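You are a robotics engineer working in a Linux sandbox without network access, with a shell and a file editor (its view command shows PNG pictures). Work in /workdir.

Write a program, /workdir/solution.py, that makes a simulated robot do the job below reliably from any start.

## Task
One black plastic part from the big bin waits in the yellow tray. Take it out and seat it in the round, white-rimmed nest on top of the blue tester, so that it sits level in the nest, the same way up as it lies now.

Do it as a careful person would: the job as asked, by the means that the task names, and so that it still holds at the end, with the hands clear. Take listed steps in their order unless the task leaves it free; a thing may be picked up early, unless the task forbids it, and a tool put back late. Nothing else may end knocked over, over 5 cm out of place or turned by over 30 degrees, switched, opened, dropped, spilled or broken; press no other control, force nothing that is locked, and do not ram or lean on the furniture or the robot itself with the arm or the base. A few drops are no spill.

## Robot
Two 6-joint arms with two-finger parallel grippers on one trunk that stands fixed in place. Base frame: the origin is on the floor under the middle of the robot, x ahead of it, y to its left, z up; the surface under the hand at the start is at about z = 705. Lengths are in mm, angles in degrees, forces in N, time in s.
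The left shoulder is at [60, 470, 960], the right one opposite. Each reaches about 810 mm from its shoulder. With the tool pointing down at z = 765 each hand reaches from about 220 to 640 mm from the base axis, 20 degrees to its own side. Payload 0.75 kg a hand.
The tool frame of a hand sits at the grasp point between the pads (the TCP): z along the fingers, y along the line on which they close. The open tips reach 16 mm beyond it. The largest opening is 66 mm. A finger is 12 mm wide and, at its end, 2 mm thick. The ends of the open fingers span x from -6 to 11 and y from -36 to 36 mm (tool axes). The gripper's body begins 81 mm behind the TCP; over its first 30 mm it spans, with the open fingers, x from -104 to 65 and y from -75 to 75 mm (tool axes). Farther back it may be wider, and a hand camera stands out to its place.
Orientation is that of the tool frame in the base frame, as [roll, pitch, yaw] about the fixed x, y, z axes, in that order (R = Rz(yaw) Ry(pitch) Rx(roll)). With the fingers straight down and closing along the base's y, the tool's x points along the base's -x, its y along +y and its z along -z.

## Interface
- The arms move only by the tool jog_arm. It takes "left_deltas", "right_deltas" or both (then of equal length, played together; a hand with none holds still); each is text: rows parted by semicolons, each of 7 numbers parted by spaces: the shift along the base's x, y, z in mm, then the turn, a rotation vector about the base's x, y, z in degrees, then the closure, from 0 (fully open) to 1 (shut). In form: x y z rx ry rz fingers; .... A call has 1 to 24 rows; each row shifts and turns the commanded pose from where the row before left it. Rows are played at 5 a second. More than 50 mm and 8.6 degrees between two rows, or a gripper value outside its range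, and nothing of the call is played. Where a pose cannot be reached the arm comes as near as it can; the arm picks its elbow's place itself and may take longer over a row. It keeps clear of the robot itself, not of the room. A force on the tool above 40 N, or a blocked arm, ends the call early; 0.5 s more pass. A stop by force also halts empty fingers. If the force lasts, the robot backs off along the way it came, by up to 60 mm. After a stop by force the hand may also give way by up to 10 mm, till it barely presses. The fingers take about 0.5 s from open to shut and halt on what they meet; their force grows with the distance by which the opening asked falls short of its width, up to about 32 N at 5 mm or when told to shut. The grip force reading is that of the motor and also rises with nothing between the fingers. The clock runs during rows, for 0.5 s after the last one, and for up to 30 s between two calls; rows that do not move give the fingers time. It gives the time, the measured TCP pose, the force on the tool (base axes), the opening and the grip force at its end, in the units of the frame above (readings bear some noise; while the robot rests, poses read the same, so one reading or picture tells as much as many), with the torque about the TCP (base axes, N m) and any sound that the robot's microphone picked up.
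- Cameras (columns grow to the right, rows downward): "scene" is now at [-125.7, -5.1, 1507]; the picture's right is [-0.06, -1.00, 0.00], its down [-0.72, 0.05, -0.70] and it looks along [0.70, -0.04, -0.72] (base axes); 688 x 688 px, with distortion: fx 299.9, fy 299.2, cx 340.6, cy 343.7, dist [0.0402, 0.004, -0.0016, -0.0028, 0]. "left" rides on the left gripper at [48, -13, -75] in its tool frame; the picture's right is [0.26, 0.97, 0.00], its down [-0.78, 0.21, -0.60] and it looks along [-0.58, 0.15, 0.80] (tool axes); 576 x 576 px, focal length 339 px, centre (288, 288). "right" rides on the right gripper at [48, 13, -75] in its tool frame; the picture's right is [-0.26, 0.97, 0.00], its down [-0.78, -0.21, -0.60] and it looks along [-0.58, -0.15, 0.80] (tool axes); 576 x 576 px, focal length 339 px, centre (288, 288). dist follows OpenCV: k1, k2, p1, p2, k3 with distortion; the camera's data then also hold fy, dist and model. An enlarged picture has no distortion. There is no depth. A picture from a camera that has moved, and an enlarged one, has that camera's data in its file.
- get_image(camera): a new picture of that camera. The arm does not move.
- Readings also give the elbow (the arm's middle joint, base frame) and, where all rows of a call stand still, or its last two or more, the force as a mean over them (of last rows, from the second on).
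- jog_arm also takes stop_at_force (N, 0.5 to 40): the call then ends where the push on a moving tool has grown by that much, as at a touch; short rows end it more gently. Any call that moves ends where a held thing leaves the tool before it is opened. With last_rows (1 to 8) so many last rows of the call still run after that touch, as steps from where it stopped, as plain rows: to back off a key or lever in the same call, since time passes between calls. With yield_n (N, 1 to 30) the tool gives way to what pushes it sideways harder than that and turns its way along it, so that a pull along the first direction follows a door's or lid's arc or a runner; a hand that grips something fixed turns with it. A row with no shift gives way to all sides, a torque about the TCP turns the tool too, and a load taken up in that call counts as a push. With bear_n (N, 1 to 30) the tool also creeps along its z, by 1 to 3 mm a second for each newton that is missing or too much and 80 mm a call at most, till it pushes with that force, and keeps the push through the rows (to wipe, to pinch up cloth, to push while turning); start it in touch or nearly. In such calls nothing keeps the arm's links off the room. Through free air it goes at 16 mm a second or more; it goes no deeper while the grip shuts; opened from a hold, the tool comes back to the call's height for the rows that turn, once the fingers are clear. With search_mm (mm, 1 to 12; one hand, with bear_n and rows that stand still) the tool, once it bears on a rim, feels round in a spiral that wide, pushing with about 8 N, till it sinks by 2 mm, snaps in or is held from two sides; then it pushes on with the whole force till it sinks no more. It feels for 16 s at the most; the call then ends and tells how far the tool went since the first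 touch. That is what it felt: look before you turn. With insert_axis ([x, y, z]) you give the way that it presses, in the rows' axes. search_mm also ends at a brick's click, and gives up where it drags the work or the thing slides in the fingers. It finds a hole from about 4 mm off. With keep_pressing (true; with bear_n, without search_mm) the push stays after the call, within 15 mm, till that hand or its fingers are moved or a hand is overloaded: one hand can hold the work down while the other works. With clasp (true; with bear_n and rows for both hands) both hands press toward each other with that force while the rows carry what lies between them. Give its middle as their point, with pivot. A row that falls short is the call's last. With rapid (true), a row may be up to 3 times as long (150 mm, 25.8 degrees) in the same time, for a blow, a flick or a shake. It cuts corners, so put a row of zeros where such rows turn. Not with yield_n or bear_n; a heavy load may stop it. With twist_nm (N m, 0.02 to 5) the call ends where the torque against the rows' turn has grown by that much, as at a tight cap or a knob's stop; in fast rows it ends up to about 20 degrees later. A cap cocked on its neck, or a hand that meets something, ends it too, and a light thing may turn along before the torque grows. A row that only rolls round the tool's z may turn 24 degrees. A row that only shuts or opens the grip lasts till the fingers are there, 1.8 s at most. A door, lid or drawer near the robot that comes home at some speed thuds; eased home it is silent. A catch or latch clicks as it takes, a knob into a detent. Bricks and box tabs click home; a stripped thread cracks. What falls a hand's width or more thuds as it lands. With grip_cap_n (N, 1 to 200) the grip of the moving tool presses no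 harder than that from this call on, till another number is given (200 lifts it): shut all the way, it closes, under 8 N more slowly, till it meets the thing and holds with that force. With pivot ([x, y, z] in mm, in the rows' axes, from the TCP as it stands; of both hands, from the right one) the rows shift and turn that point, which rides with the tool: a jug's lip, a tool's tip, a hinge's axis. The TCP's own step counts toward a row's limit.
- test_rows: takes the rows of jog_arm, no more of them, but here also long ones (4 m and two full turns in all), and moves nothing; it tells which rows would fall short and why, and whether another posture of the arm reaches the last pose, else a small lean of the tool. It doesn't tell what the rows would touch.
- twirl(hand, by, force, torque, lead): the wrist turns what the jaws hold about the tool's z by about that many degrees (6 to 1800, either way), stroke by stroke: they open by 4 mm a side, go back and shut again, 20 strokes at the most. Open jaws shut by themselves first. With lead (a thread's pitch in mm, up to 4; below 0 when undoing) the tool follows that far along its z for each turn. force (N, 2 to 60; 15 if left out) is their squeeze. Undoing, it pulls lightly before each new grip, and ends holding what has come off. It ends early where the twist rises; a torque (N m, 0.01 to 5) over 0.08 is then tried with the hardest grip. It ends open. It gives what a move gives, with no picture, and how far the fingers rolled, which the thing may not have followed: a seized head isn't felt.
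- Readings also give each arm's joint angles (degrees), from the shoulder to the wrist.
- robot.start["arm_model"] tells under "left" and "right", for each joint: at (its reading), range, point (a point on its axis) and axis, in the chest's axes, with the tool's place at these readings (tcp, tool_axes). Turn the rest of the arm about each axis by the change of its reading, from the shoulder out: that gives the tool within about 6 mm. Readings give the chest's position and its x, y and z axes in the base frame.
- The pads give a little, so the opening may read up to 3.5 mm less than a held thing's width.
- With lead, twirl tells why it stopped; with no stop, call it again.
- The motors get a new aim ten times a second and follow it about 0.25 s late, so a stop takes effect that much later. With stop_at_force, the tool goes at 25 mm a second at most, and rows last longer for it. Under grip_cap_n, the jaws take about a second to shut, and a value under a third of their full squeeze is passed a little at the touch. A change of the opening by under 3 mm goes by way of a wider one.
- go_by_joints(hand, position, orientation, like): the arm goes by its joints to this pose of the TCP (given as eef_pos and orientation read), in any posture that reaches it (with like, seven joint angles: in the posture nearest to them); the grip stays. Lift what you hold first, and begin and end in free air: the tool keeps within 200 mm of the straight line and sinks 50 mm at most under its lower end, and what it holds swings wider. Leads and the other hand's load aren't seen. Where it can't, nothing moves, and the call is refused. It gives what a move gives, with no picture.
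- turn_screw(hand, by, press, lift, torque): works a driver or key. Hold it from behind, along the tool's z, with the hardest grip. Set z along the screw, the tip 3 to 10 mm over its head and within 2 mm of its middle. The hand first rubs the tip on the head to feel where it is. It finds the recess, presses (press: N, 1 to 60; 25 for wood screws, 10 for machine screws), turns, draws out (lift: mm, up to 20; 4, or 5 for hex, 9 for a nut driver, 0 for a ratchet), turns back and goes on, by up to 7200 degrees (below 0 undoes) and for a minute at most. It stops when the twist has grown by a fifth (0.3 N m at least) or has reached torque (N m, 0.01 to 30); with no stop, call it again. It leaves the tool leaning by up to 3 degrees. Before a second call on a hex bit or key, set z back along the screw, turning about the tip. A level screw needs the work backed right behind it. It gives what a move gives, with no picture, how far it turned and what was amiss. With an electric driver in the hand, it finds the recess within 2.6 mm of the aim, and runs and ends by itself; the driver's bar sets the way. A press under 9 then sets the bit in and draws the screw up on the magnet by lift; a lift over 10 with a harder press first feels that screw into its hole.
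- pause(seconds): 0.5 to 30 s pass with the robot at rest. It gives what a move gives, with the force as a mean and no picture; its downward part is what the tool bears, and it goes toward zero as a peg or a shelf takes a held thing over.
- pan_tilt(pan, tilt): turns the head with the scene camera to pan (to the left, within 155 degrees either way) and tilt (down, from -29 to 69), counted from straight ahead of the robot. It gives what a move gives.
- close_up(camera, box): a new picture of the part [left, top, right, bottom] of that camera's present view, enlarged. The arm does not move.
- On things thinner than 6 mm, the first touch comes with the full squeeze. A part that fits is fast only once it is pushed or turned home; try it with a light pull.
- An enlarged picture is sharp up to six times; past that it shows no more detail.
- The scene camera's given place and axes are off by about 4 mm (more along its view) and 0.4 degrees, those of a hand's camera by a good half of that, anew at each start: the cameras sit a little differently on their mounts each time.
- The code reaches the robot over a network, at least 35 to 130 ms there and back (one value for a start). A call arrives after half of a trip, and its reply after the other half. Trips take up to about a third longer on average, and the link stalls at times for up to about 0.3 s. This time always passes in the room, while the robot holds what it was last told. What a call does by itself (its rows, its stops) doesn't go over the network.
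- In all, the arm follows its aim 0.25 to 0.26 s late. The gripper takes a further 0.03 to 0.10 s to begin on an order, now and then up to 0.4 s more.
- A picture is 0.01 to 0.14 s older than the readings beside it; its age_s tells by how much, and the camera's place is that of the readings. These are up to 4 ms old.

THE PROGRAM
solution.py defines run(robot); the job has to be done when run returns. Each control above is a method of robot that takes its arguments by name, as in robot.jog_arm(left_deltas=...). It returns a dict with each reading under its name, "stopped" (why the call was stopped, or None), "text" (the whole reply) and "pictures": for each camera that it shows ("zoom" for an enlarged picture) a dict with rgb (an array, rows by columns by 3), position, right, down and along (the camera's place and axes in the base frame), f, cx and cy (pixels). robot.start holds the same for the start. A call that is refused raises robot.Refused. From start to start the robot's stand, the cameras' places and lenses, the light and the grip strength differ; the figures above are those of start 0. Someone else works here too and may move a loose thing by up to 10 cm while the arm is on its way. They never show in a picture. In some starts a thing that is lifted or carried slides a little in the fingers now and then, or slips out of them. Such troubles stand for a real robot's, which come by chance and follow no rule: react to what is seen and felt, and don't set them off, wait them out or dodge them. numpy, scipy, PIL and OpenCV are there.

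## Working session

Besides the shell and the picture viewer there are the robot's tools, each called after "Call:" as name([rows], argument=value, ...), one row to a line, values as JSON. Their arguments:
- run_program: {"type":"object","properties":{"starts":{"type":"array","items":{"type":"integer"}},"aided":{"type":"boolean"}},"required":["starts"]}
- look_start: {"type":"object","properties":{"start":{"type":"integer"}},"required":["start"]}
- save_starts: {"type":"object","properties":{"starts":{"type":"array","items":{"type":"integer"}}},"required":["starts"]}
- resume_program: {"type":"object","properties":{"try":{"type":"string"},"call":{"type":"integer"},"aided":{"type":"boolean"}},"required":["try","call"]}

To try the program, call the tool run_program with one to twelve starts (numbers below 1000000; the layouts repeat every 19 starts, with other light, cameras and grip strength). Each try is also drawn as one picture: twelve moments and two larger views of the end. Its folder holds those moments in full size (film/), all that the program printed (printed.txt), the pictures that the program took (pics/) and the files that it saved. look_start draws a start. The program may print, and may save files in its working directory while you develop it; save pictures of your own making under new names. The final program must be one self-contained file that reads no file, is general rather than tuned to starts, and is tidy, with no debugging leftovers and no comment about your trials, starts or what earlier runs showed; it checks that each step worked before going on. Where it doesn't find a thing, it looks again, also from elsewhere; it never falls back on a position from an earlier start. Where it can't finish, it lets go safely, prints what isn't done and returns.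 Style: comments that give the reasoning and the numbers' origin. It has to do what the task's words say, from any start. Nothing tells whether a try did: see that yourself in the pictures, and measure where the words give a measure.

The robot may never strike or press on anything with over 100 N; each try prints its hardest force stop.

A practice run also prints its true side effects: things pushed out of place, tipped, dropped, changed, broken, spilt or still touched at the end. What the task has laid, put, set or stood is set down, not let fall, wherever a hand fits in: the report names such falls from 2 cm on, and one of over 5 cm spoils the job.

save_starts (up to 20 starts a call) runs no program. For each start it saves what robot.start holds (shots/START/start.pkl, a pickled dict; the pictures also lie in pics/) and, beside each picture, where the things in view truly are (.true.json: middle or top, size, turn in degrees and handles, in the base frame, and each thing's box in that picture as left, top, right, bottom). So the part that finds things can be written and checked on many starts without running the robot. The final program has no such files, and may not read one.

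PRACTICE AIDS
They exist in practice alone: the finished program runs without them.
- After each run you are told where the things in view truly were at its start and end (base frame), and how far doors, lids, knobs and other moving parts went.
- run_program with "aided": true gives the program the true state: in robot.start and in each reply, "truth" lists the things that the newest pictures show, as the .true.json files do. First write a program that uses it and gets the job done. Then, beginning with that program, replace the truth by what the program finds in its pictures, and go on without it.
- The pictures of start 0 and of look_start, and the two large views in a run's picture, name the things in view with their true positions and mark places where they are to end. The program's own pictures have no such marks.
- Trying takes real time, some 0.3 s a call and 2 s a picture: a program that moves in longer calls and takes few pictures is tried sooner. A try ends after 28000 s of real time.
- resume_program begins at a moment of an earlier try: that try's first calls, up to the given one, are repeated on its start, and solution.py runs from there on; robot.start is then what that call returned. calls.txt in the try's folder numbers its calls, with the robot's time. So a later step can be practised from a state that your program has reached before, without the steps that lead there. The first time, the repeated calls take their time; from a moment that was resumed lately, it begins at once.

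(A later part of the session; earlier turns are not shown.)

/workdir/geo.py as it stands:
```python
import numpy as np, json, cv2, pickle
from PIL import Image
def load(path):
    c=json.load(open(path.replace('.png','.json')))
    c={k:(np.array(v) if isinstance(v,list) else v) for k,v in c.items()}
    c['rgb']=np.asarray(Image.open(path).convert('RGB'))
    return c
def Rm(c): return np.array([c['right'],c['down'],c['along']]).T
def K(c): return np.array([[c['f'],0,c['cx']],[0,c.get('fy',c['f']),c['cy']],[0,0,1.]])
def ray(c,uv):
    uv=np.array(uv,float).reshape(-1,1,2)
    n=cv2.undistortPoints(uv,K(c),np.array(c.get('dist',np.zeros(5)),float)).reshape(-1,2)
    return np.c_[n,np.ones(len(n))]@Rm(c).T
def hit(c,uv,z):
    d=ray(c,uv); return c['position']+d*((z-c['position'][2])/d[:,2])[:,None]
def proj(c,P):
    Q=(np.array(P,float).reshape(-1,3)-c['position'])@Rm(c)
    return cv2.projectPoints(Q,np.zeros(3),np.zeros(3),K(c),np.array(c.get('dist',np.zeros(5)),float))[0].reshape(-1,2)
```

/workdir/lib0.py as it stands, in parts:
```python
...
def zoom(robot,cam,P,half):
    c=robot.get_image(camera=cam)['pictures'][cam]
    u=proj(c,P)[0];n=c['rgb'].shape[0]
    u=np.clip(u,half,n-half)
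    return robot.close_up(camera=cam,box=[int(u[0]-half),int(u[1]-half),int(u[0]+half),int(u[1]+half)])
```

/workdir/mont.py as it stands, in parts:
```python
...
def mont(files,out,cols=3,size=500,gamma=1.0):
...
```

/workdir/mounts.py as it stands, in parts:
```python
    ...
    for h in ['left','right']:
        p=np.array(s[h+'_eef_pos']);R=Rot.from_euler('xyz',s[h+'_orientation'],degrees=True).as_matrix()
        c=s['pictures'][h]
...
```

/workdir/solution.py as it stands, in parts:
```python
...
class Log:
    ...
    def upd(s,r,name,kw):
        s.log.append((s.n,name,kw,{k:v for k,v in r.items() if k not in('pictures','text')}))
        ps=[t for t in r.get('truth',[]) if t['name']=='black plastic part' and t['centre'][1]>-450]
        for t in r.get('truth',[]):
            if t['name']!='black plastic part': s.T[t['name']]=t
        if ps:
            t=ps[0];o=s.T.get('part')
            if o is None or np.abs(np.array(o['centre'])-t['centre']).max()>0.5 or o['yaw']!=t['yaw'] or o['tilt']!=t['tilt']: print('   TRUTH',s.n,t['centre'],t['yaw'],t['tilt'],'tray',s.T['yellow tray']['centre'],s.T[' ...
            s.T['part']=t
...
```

View /workdir/pics/m.png

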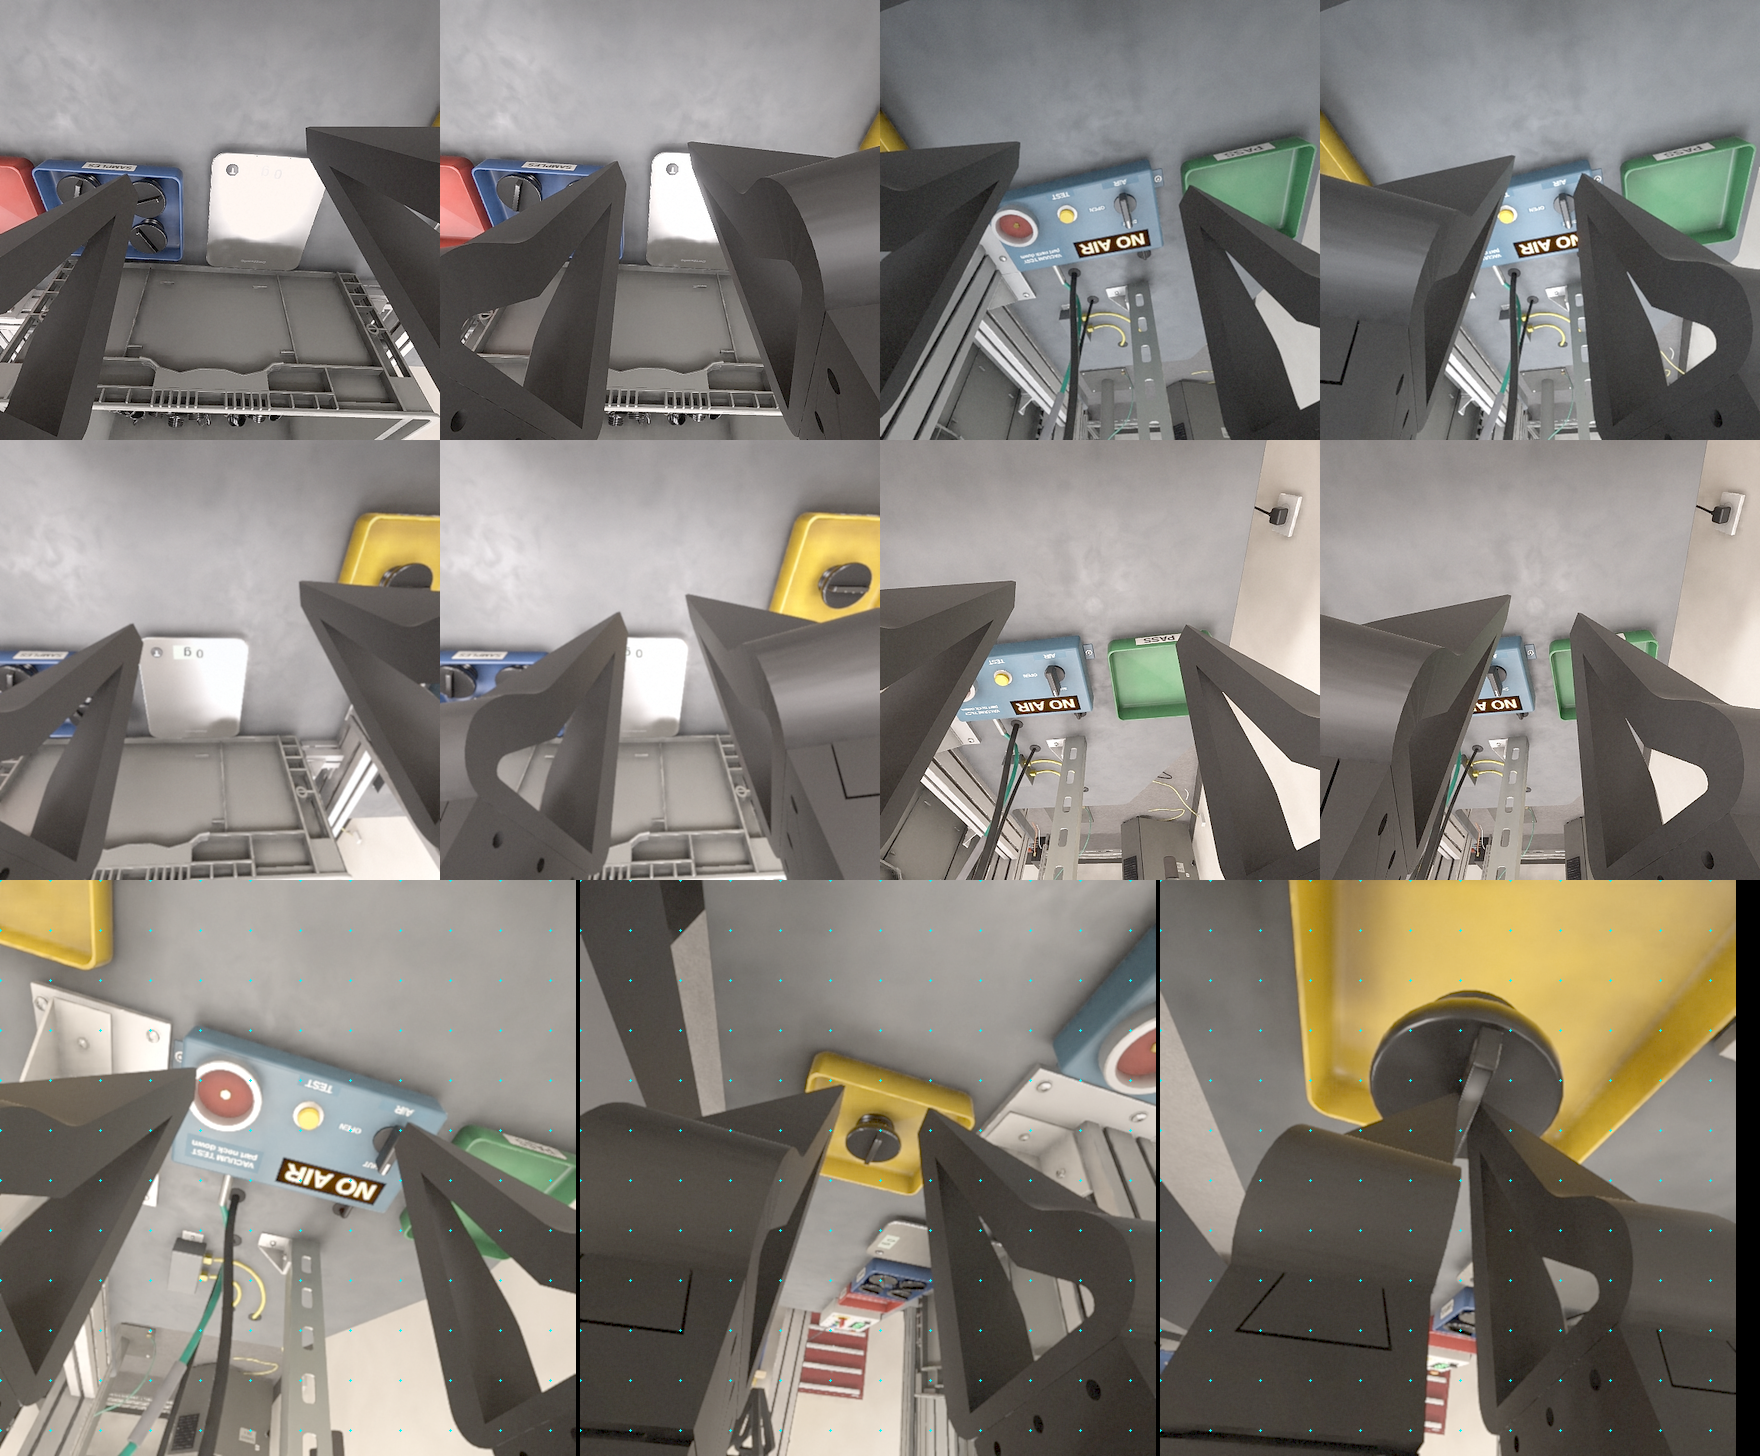

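```bash
cd /workdir; mkdir -p src; cat > src/vis.py <<'EOF'
import cv2
import numpy as np
from scipy.ndimage import gaussian_filter1d
from scipy.spatial.transform import Rotation

UP = np.array([0.0, 0.0, 1.0])


def unit(v):
    return v / np.linalg.norm(v, axis=-1, keepdims=True)


def turn(rotvec):
    return Rotation.from_rotvec(rotvec, degrees=True).as_matrix()


def rotvec(matrix):
    return Rotation.from_matrix(matrix).as_rotvec(degrees=True)


class Pose:
    def __init__(self, at, axes=None):
        self.at = np.array(at, float)
        self.axes = np.eye(3) if axes is None else np.array(axes, float)

    def place(self, points):
        return np.asarray(points, float) @ self.axes.T + self.at

    def __matmul__(self, other):
        return Pose(self.place(other.at), self.axes @ other.axes)

    def inverse(self):
        return Pose(-self.axes.T @ self.at, self.axes.T)

    def moved(self, shift):
        return Pose(self.at + shift, self.axes)


def circle(radius, z, count=48):
    a = np.arange(count) * 2 * np.pi / count
    return np.c_[radius * np.cos(a), radius * np.sin(a), np.full(count, float(z))]


def lathe(*profile):
    return np.vstack([circle(r, z) for r, z in profile])


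def block(*sections):
    return np.array([[x, y, z] for xs, ys, z in sections for x in xs for y in ys], float)


class View:
    def __init__(self, picture, shift=0.0):
        rgb = picture["rgb"]
        self.f, self.centre = picture["f"], np.array([picture["cx"], picture["cy"]]) - 0.5
        if picture.get("dist") is not None:
            lens = np.array([[self.f, 0, self.centre[0]], [0, picture["fy"], self.centre[1]], [0, 0, 1]])
            plain = lens.copy()
            plain[1, 1] = self.f
            rgb = cv2.undistort(rgb, lens, np.asarray(picture["dist"], float), None, plain)
        self.size = rgb.shape[0]
        axes = np.array([picture["right"], picture["down"], picture["along"]]).T
        self.pose = Pose(picture["position"] + shift, Rotation.from_matrix(axes).as_matrix())
        self.rgb = rgb.astype(np.float32)
        r, g, b = cv2.split(self.rgb)
        total = cv2.GaussianBlur(r + g + b, (0, 0), 3) + 30
        self.maps = {"light": self.rgb.max(2), "blue": (b - r) / total, "red": (r - g) / total}
        self.covered = []

    def project(self, points):
        p = (np.atleast_2d(points) - self.pose.at) @ self.pose.axes
        return self.f * p[:, :2] / np.maximum(p[:, 2:], 1.0) + self.centre

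    def rays(self, pixels):
        flat = (np.atleast_2d(pixels) - self.centre) / self.f
        return np.c_[flat, np.ones(len(flat))] @ self.pose.axes.T

    def on_level(self, pixels, z):
        rays = self.rays(pixels)
        return self.pose.at + rays * ((z - self.pose.at[2]) / rays[:, 2:])

    def scale(self, point):
        return self.f / max((point - self.pose.at) @ self.pose.axes[:, 2], 1.0)

    def shows(self, pixels, margin=3.0):
        seen = ((pixels > margin) & (pixels < self.size - 1 - margin)).all(1)
        for shape in self.covered:
            seen &= shape.distance(pixels) > margin
        return seen


def sample(image, pixels):
    flat = pixels.reshape(len(pixels), -1, 2).astype(np.float32)
    values = cv2.remap(image, flat, None, cv2.INTER_LINEAR, borderMode=cv2.BORDER_REPLICATE)
    return values.reshape(pixels.shape[:-1] + image.shape[2:])


class Shape:
    def __init__(self, view, pose, solid):
        pixels = view.project(pose.place(solid))
        order = cv2.convexHull(pixels.astype(np.float32), returnPoints=False)[:, 0]
        self.corners, self.pixels = solid[order], pixels[order]
        sides = np.roll(self.pixels, -1, 0) - self.pixels
        self.lengths = np.linalg.norm(sides, axis=1) + 1e-9
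        self.normals = sides[:, ::-1] * [1, -1] / self.lengths[:, None]

    def distance(self, pixels):
        return (pixels @ self.normals.T - (self.pixels * self.normals).sum(1)).max(1)

    def rim(self, count):
        ends = np.cumsum(self.lengths)
        along = (np.arange(count) + 0.5) * ends[-1] / count
        side = np.searchsorted(ends, along)
        rest = ((ends[side] - along) / self.lengths[side])[:, None]
        points = rest * self.corners[side] + (1 - rest) * np.roll(self.corners, -1, 0)[side]
        return points, self.normals[side]


def outline(view, pose, solids, counts):
    shapes = [Shape(view, pose, solid) for solid in solids]
    points, normals = [], []
    for shape, count in zip(shapes, counts):
        p, n = shape.rim(count)
        pixels = view.project(pose.place(p))
        free = np.ones(count, bool)
        for other in shapes:
            if other is not shape:
                free &= other.distance(pixels) > 0.5
        points.append(p[free])
        normals.append(n[free])
    return np.vstack(points), np.vstack(normals)


FLOOR = {"light": 15.0, "blue": None, "red": None}


def snap(view, kind, pixels, normals, reach, blur):
    """Offsets along the normals of the steps up in a map, and how clear each is (0 to 1)."""
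    pitch = blur / 2
    count = int(np.ceil(reach / pitch)) + 4
    steps = np.arange(-count, count + 1) * pitch
    beside = normals[:, None, None, ::-1] * [1, -1] * np.array([-2, -1, 0, 1, 2])[:, None] * blur
    grid = pixels[:, None, None] + steps[:, None, None] * normals[:, None, None] + beside
    profile = sample(view.maps[kind], grid).mean(2)
    slope = gaussian_filter1d(profile, 2, axis=1, order=1, mode="nearest") * 5
    level = gaussian_filter1d(profile, 6, axis=1, mode="nearest") + 15 if kind == "light" else 0.25
    clear = slope / level
    peaks = (slope >= np.roll(slope, 1, 1)) & (slope >= np.roll(slope, -1, 1))
    best = 1 + np.argmax((clear * peaks * np.exp(-0.5 * (steps / (0.6 * reach)) ** 2))[:, 1:-1], 1)
    rows = np.arange(len(pixels))
    before, top, after = (slope[rows, best + i] for i in (-1, 0, 1))
    fine = np.clip(0.5 * (before - after) / np.minimum(before - 2 * top + after, -1e-9), -1, 1)
    return steps[best] + fine * pitch, np.clip((clear * peaks)[rows, best] / 0.2, 0, 1)


def visible_edges(view, model, pose):
    for kind, points, normals in model(view, pose):
        pixels = view.project(pose.place(points))
        seen = view.shows(pixels)
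        if seen.any():
            yield kind, points[seen], pixels[seen], normals[seen]


def fit(view, model, start, prior, loose_at, loose_turn, reaches=(4, 3, 2, 1.5, 1.2)):
    pose = start
    scale = view.scale(start.at)
    blur = max(0.9, 0.3 * scale)
    loose = np.r_[np.ones(3) * loose_at, np.ones(3) * loose_turn]
    agree = 0.0
    for reach in reaches:
        found = []
        for kind, points, pixels, normals in visible_edges(view, model, pose):
            offset, clear = snap(view, kind, pixels, normals, max(2.0, reach * scale), blur)
            found.append((points, pixels + offset[:, None] * normals, normals, clear))
        if not found:
            return pose, 0.0, 0
        points, edges, normals, clear = (np.concatenate(part) for part in zip(*found))
        spread = max(0.5, 0.25 * reach * scale)
        for _ in range(4):
            placed = pose.place(points)
            pixels = view.project(placed)
            miss = ((edges - pixels) * normals).sum(1)
            depth = (placed - view.pose.at) @ view.pose.axes[:, 2]
            slant = ((pixels - view.centre) * normals).sum(1)
            push = np.c_[view.f * normals, -slant] @ view.pose.axes.T / depth[:, None]
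            twist = np.radians(np.cross(placed - pose.at, push))
            jacobian = np.c_[push @ prior.axes, twist @ prior.axes]
            weight = clear / (1 + (miss / spread) ** 2) ** 2 / (3 * spread) ** 2
            drift = np.r_[(pose.at - prior.at) @ prior.axes, rotvec(prior.axes.T @ pose.axes)]
            step = np.linalg.solve(jacobian.T @ (weight[:, None] * jacobian) + np.diag(loose ** -2),
                                   jacobian.T @ (weight * miss) - drift / loose ** 2)
            pose = Pose(pose.at + prior.axes @ step[:3], turn(prior.axes @ step[3:]) @ pose.axes)
        agree = np.mean(clear * (np.abs(miss) < max(1.0, 0.6 * scale)))
    return pose, agree, len(points)


def search(view, model, poses, reach, coarse=2.0):
    """Best shift across the view of any of the poses."""
    scale = view.scale(poses[0].at)
    shrink = min(1.0, 1.0 / (coarse * scale) * 1.5)
    fields = {}
    span = int(np.ceil(reach * scale * shrink))
    results = []
    for pose in poses:
        total, count = np.zeros((2 * span + 1, 2 * span + 1), np.float32), 0
        for kind, points, normals in model(view, pose):
            if kind not in fields:
                image = cv2.resize(view.maps[kind], None, fx=shrink, fy=shrink, interpolation=cv2.INTER_AREA)
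                image = cv2.GaussianBlur(np.log(image + 15) if kind == "light" else image * 4, (0, 0), 1.0)
                field = np.array(np.gradient(image)[::-1])
                field /= np.sqrt((field ** 2).sum(0) + 0.04 ** 2)
                grid = (np.indices(image.shape)[::-1].reshape(2, -1).T + 0.5) / shrink - 0.5
                field *= view.shows(grid).reshape(image.shape)
                fields[kind] = np.pad(field, ((0, 0), (2 * span + 1,) * 2, (2 * span + 1,) * 2)).astype(np.float32)
            field = fields[kind]
            cells = np.round((view.project(pose.place(points)) + 0.5) * shrink - 0.5).astype(int) + span + 1
            for (u, v), normal in zip(cells, normals.astype(np.float32)):
                if 0 <= min(u, v) and max(u, v) + 2 * span < field.shape[1]:
                    patch = field[:, v:v + 2 * span + 1, u:u + 2 * span + 1]
                    facing = np.maximum(normal[0] * patch[0] + normal[1] * patch[1], 0)
                    total += facing ** 4
            count += len(points)
        v, u = np.unravel_index(np.argmax(total), total.shape)
        pixel = view.project(pose.at)[0] + (np.array([u, v]) - span) / shrink
        at = view.pose.at + view.rays(pixel)[0] * view.f / view.scale(pose.at)
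        swing = np.degrees(np.cross(unit(pose.at - view.pose.at), unit(at - view.pose.at)))
        results.append((total[v, u] / max(count, 1), Pose(at, turn(swing) @ pose.axes)))
    return sorted(results, key=lambda result: -result[0])
EOF
cat > dev.py <<'EOF'
import sys,pickle,json,glob,os
sys.path.insert(0,'/workdir/src')
from vis import *
from PIL import Image
import geo, mont
np.set_printoptions(precision=2,suppress=True,linewidth=200)
def hand_pose(r,h): return Pose(r[h+'_eef_pos'],Rotation.from_euler('xyz',r[h+'_orientation'],degrees=True).as_matrix())
def frames(run):
    """yield (name, picture, last reading, truth) for an exploration run"""
    log=pickle.load(open(run+'/log.pkl','rb'))
    files=sorted(f for f in glob.glob(run+'/pics/*.png') if not os.path.basename(f).startswith('000'))
    last=log[0][3];T={};k=0
    for n,name,kw,r in log:
        if 'left_eef_pos' in r: last=r
        for t in r.get('truth',[]):
            if t['name']!='black plastic part' or t['centre'][1]>-450: T[t['name']]=t
        if name in('get_image','close_up'):
            yield files[k],geo.load(files[k]),last,dict(T);k+=1
def draw(view,model,pose,size=400,extra=None):
    E=list(visible_edges(view,model,pose))
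    allp=np.vstack([view.project(pose.place(p)) for k,p,n in model(view,pose)])
    lo=allp.min(0);hi=allp.max(0);c=(lo+hi)/2;w=(hi-lo).max()*1.25;lo=c-w/2;k=size/w
    im=cv2.warpAffine(view.rgb,np.array([[k,0,-lo[0]*k],[0,k,-lo[1]*k]]),(size,size),flags=cv2.INTER_LINEAR)
    im=(255*(np.clip(im,0,255)/255.)**0.6).astype('uint8')
    for kind,p,px,n in E:
        for q in (px-lo)*k: cv2.circle(im,(int(q[0]*16),int(q[1]*16)),20,{'light':(0,255,255),'blue':(255,0,255),'red':(0,255,0)}.get(kind,(255,255,0)),-1,cv2.LINE_AA,4)
    if extra is not None:
        for q in (view.project(pose.place(extra))-lo)*k: cv2.circle(im,(int(q[0]),int(q[1])),2,(255,0,0),-1)
    return im
def text(im,s):
    cv2.putText(im,s,(3,14),0,0.45,(0,0,0),3);cv2.putText(im,s,(3,14),0,0.45,(255,255,255),1);return im
EOF
cat > fitfinger.py <<'EOF'
from dev import *
from scipy.optimize import least_squares
from scipy.sparse import lil_matrix
def fingers(s,gap):
    xb,xa,t,xb2,xa2,t2,y0,y2,zt,xb3,xa3=s
    out=[]
    for sg in(-1,1):
        P=np.array([[xb,y0,zt],[xa,y0,zt],[xb,y0+t,zt],[xa,y0+t,zt],[xb2,y2,-24],[xa2,y2,-24],[xb3,t2,-24],[xa3,t2,-24]])
        P[:,1]=(P[:,1]+gap/2)*sg;out.append(P)
    return out
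def model_for(s,gap):
    def model(view,pose):
        p,n=outline(view,pose,fingers(s,gap),(120,120));k=p[:,2]>-14
        return [('light',p[k],n[k])]
    return model
s=np.array([-2,7,2,-13,16,13,0,0,16,-13,16.])
sets={}
for i in range(19):
    st=pickle.load(open(f'shots/{i}/start.pkl','rb'))
    for h in('left','right'): sets[i,h]=[(View(st['pictures'][h]),hand_pose(st,h),st[h+'_finger_gap'])]
for i in range(6):
    for f,c,r,T in list(frames(f'runs/004_start{i}'))[4:11]:
        h=f[:-4].split('_')[-1]; sets[i,h].append((View(c),hand_pose(r,h),r[h+'_finger_gap']))
keys=list(sets)
for it in range(4):
    data=[];x0=[];ims=[]
    for j,key in enumerate(keys):
        offs=[]
        for v,tp,gap in sets[key]:
            m=model_for(s,gap)
            sc,p=search(v,m,[tp.moved(v.pose.axes[:,2]*d) for d in(-5,-2.5,0,2.5,5)],9,1.5)[0]
            p,ag,n=fit(v,m,Pose(p.at,tp.axes),tp,3,0.3,(4,3,2,1.5) if it<2 else (3,2,1,0.7))
            if it==3 and key[0]<6: print(key,round(gap),(tp.inverse()@p).at,round(ag,2),n)
            if j<24 and it==3 and len(ims)<20 and (len(offs) in(0,2)): ims.append(draw(v,m,p))
            offs.append((tp.inverse()@p).at)
            for kind,pts,px,nr in visible_edges(v,m,p):
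                o,cl=snap(v,kind,px,nr,[10,6,4,3][it],0.9);k=cl>0.6
                data.append((j,v,tp,gap,(px+o[:,None]*nr)[k]))
        x0.append(np.r_[np.median(offs,0),0,0,0])
    def res(x):
        out=[]
        for j,v,tp,gap,e in data:
            xi=x[11+6*j:17+6*j];p=tp@Pose(xi[:3],turn(xi[3:]))
            out.append(np.min([Shape(v,p,F).distance(e) for F in fingers(x[:11],gap)],0)/0.7)
        out.append((x[11:].reshape(-1,6)/[2,2,2,.25,.25,.25]).ravel()*2)
        out.append((x[:11]-[-2,7,2,-13,16,13,0,0,16,-13,16])/[9,9,2,9,9,9,2,2,0.1,9,9])
        return np.concatenate(out)
    X=np.r_[s,np.concatenate(x0)];N=len(res(X));S=lil_matrix((N,len(X)));S[:,:11]=1;a=0
    for j,v,tp,gap,e in data: S[a:a+len(e),11+6*j:17+6*j]=1;a+=len(e)
    for q in range(len(X)-11): S[a+q,11+q]=1
    r=least_squares(res,X,jac_sparsity=S,loss='soft_l1',max_nfev=15);s=r.x[:11]
    print(s,np.median(np.abs(r.fun))*0.7,r.x[11:].reshape(-1,6).mean(0),r.x[11:].reshape(-1,6).std(0))
mont.mont(ims,'pics/m.png',5,360)
EOF
time python3 fitfinger.py | awk 'NR<4 || NR%3==0 || /^\[/'
```

```text
[ -2.25   7.72   1.8  -16.74  17.01  20.93   0.17   4.09  16.34 -13.    15.4 ] 0.36860451202488775 [ 0.58 -0.06  0.53 -0.01 -0.01 -0.  ] [2.2  1.78 1.92 0.48 0.13 0.36]
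[ -1.87   8.08   1.91 -16.57  16.97  20.51   0.14   4.2   16.21 -13.    15.85] 0.3614927712528128 [ 0.24 -0.05  0.56 -0.01 -0.   -0.01] [2.21 1.77 1.95 0.43 0.08 0.34]
[ -1.82   8.13   1.9  -16.54  16.92  20.49   0.14   4.21  16.18 -13.    15.89] 0.349803216463215 [ 0.2  -0.05  0.57 -0.02 -0.   -0.01] [2.21 1.77 1.97 0.43 0.07 0.34]
(0, 'left') 26 [-3.32 -0.69  2.61] 0.94 119
(0, 'left') 26 [-3.57 -1.07  2.29] 1.0 119
(0, 'right') 26 [ 0.46 -3.39  0.46] 0.99 118
(1, 'left') 26 [-0.28  1.96  0.58] 0.96 118
(1, 'left') 26 [0.32 2.13 0.35] 0.89 118
(1, 'right') 26 [ 6.38  0.45 -0.36] 0.96 116
(2, 'left') 26 [-0.93  3.37  2.05] 0.95 118
(2, 'left') 26 [-0.75  3.75  0.99] 0.81 118
(2, 'right') 26 [-1.53  0.23  1.1 ] 0.99 118
(3, 'left') 26 [5.21 0.34 0.13] 0.96 116
(3, 'left') 26 [ 6.06 -0.84 -0.76] 0.91 116
(3, 'right') 26 [ 1.88 -0.45 -0.42] 0.99 118
(4, 'left') 26 [0.36 0.7  0.92] 0.93 119
(4, 'left') 26 [ 0.73 -0.16  0.34] 1.0 119
(4, 'right') 26 [-0.03 -1.43  1.65] 1.0 119
(5, 'left') 26 [ 0.22 -2.6   2.26] 0.96 117
(5, 'left') 26 [-0.1  -1.83  2.07] 0.98 117
(5, 'right') 26 [-2.83 -0.63  2.61] 0.83 119
[ -1.82   8.13   1.9  -16.51  16.89  20.46   0.15   4.2   16.19 -13.    15.9 ] 0.3458583445579267 [ 0.19 -0.05  0.58 -0.02 -0.   -0.01] [2.21 1.77 1.97 0.43 0.07 0.34]
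real	0m21.408s
user	0m20.485s
sys	0m0.853s
```

View /workdir/pics/m.png

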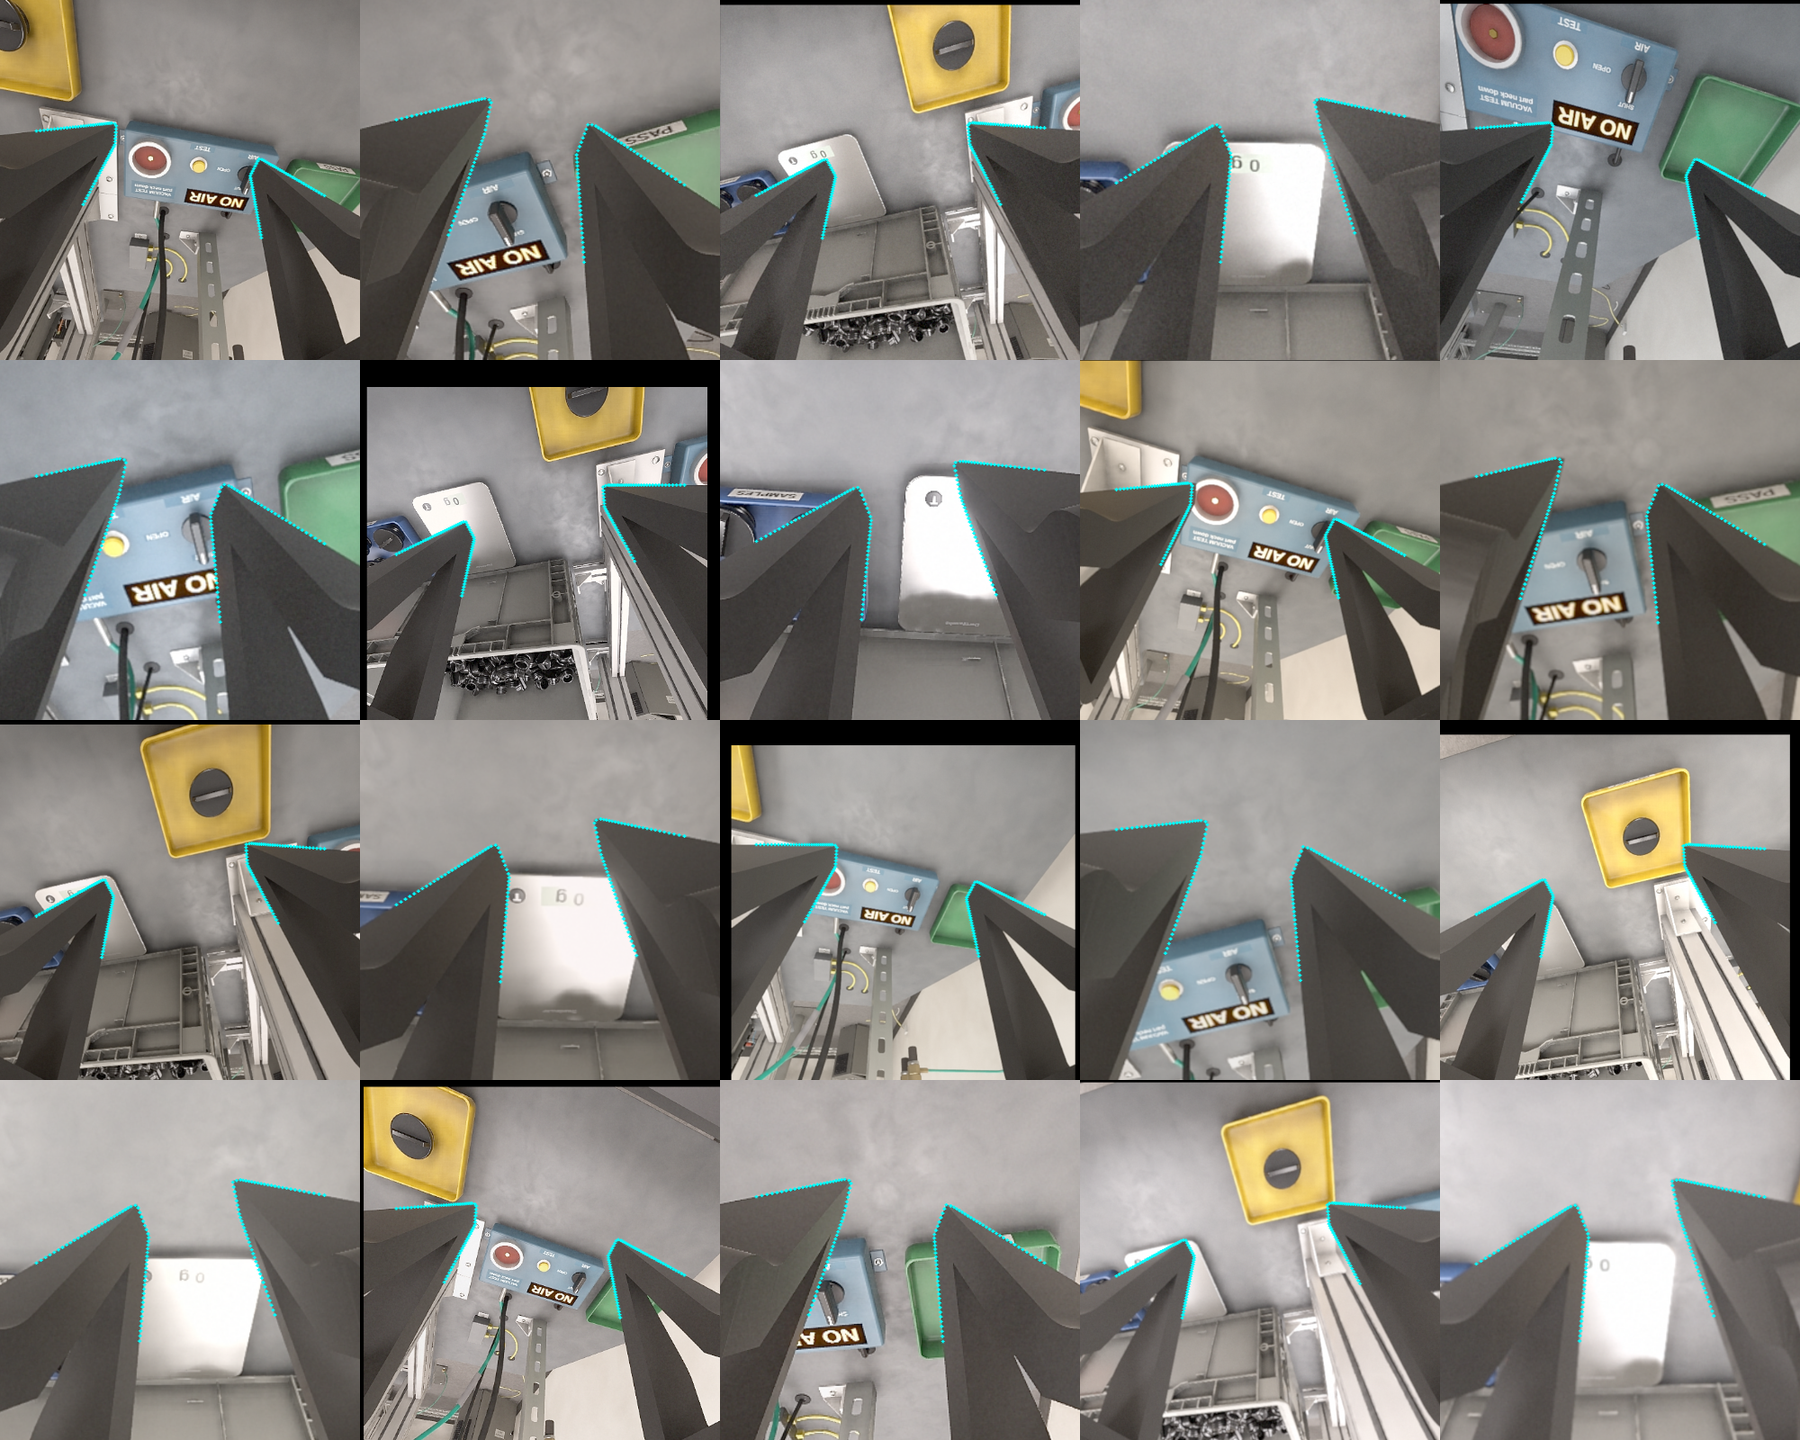

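```bash
cd /workdir; cat > fitpart.py <<'EOF'
from dev import *
from scipy.optimize import least_squares
from scipy.sparse import lil_matrix
def fingers(gap):
    F=np.array([[-1.8,.1,16],[8.1,.1,16],[-1.8,2,16],[8.1,2,16],[-16.5,4.2,-24],[16.9,4.2,-24],[-13,20.5,-24],[15.9,20.5,-24]])
    return [(F+[0,gap/2,0])*[1,s,1] for s in(-1,1)]
def solids(s):
    zt,rt,za,zb,rb,rn,zn,r0,lt,wt=s
    return [lathe((rt,zt),(30,za),(30,zb),(rb,zb-1.5)),lathe((rn,zn),(rn,23),(r0,0)),block(((-lt,lt),(-wt,wt),40),((-27,27),(-3.5,3.5),zt))]
def nest(s):
    zr,ro,ri,rf,zb,rb=s
    return lathe((ro,zr),(rb,zb)),circle(ro,zr),circle(ri,zr),circle(rf,0)
def pmodel(s):
    S=solids(s)
    return lambda v,p:[('light',*outline(v,p,S,(90,60,60)))]
def nmodel(s):
    body,outer,inner,floor=nest(s)
    def m(v,p):
        out=[]
        a,n=Shape(v,p,body).rim(70);out.append(('blue',a,n))
        a,n=Shape(v,p,outer).rim(50);out.append(('light',a,-n))
        I=Shape(v,p,inner);F=Shape(v,p,floor)
        a,n=I.rim(50);out.append(('light',a,n));k=F.distance(v.project(p.place(a)))<0
        b,m_=F.rim(50);j=I.distance(v.project(p.place(b)))<0
        out.append(('red',np.r_[a[k],b[j]],-np.r_[n[k],m_[j]]))
        return out
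    return m
if __name__=='__main__':
  pics=[]
  for i in range(6):
    fr=list(frames(f'runs/004_start{i}'))
    for j,(f,c,r,T) in enumerate(fr):
        cam=f[:-4].split('_')[-1]
        if cam in('left','zoom'):
            v=View(c);P=T['black plastic part']
            if cam=='left': v.covered=[Shape(v,hand_pose(r,'left'),np.vstack([F,F*[1.3,1.3,1]])) for F in fingers(r['left_finger_gap'])]
            pics.append((f,j,v,Pose(np.array(P['centre'])-[0,0,20],turn([0,0,P['yaw']])),Pose(T['tester nest']['top']),P,r))
  for f in ['002_start0/pics/001_zoom','002_start0/pics/002_zoom','002_start0/pics/004_zoom','003_start0/pics/015_zoom','003_start0/pics/013_left','003_start0/pics/024_left','003_start0/pics/020_left','003_start0/pics/028_zoom']:
    pics.append((f,-1,View(geo.load('runs/'+f+'.png')),Pose([340,-140,709],turn([0,0,-90])),Pose([485,55,748]),None,None))
  for what,s,mk in(('part',np.array([31,28.7,29.7,25.5,28.7,21.6,4,20.2,22.5,2.7]),pmodel),('nest',np.array([14,33.3,27.8,26,-3,33.5]),nmodel)):
    s0=s.copy();sel=[]
    for f,j,v,pp,np_,P,r in pics:
        p=pp if what=='part' else np_
        u=v.project(p.at+[0,0,15])[0]
        if not(40<u.min() and u.max()<v.size-40) or v.scale(p.at)<1.3 or not v.shows(u[None])[0]: continue
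        if P and (P['tilt']>10 or (what=='nest' and np.linalg.norm(pp.at-np_.at)<120)): continue
        if what=='part' and r and r['left_finger_gap']<20: continue
        sc,q=search(v,mk(s),[p.moved(unit(p.at-v.pose.at)*d) for d in(-10,0,10)],35)[0]
        if sc>0.25: sel.append((f,v,p,q))
    n=len(s)
    for it in range(3):
        data=[];x0=[];ims=[];ps=[]
        for j,(f,v,p,q) in enumerate(sel):
            sig=0.4 if v.pose.at[2]>1400 else 4
            q,ag,cnt=fit(v,mk(s),q,p,20,sig);ps.append(q)
            ims.append(text(draw(v,mk(s),q,300),f'{f[-22:-4]} {ag:.2f}'))
            for e,(kind,pts,nr) in enumerate(mk(s)(v,q)):
                px=v.project(q.place(pts));k=v.shows(px)
                if not k.any(): continue
                o,cl=snap(v,kind,px[k],nr[k],1.5*v.scale(q.at),max(.9,.3*v.scale(q.at)))
                data.append((j,v,e,(px[k]+o[:,None]*nr[k])[cl>0.7]))
        def res(x):
            out=[]
            for j,v,e,E in data:
                xi=x[n+6*j:n+6+6*j];p=ps[j]@Pose(xi[:3],turn(xi[3:]))
                if what=='part': d=np.min([Shape(v,p,F).distance(E) for F in solids(x[:n])],0)
                else:
                    B=nest(x[:n]);d=Shape(v,p,B[e]).distance(E) if e<3 else np.maximum(Shape(v,p,B[2]).distance(E),Shape(v,p,B[3]).distance(E))
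                out.append(d/v.scale(p.at)/0.2)
            for j,(f,v,p,q) in enumerate(sel):
                xi=x[n+6*j:n+6+6*j];q=ps[j]@Pose(xi[:3],turn(xi[3:]));d=p.inverse()@q
                out.append(np.r_[d.at/(6 if v.pose.at[2]>1400 else 10),rotvec(d.axes)/(0.4 if v.pose.at[2]>1400 else 4)]*2)
            out.append((x[:n]-s0)/2)
            return np.concatenate(out)
        X=np.r_[s,np.zeros(6*len(sel))];S=lil_matrix((len(res(X)),len(X)));S[:,:n]=1;a=0
        for j,v,e,E in data: S[a:a+len(E),n+6*j:n+6+6*j]=1;a+=len(E)
        for j in range(len(sel)): S[a+6*j:a+6*j+6,n+6*j:n+6+6*j]=1
        r=least_squares(res,X,jac_sparsity=S,loss='cauchy',max_nfev=20,diff_step=None);s=r.x[:n]
        print(what,len(sel),s,np.median(np.abs(r.fun))*0.2)
    mont.mont(ims[::max(1,len(ims)//12)][-12:] if what=='part' else ims[-12:],f'pics/{what}.png',6,300)
  Image.fromarray(np.vstack([np.asarray(Image.open(f'pics/{w}.png')) for w in('part','nest')])).save('pics/m.png')
EOF
time python3 fitpart.py
```

```text
part 45 [30.83 28.8  29.78 25.53 28.83 21.53  4.06 20.21 21.5   2.53] 0.08273695283991543
part 45 [30.74 28.83 29.82 25.53 28.91 21.46  4.1  20.23 21.4   2.53] 0.07934777214074383
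part 45 [30.58 28.78 29.85 25.53 29.03 21.42  4.15 20.25 21.39  2.51] 0.07726566714996655
nest 16 [13.78 33.32 27.93 25.93 -2.38 33.72] 0.1477965373228371
nest 16 [13.46 33.34 27.97 25.76 -1.64 34.39] 0.12968918391126374
nest 16 [13.34 33.35 27.98 25.68 -1.67 34.47] 0.12643460306693055
real	0m40.030s
user	0m38.718s
sys	0m0.942s
```

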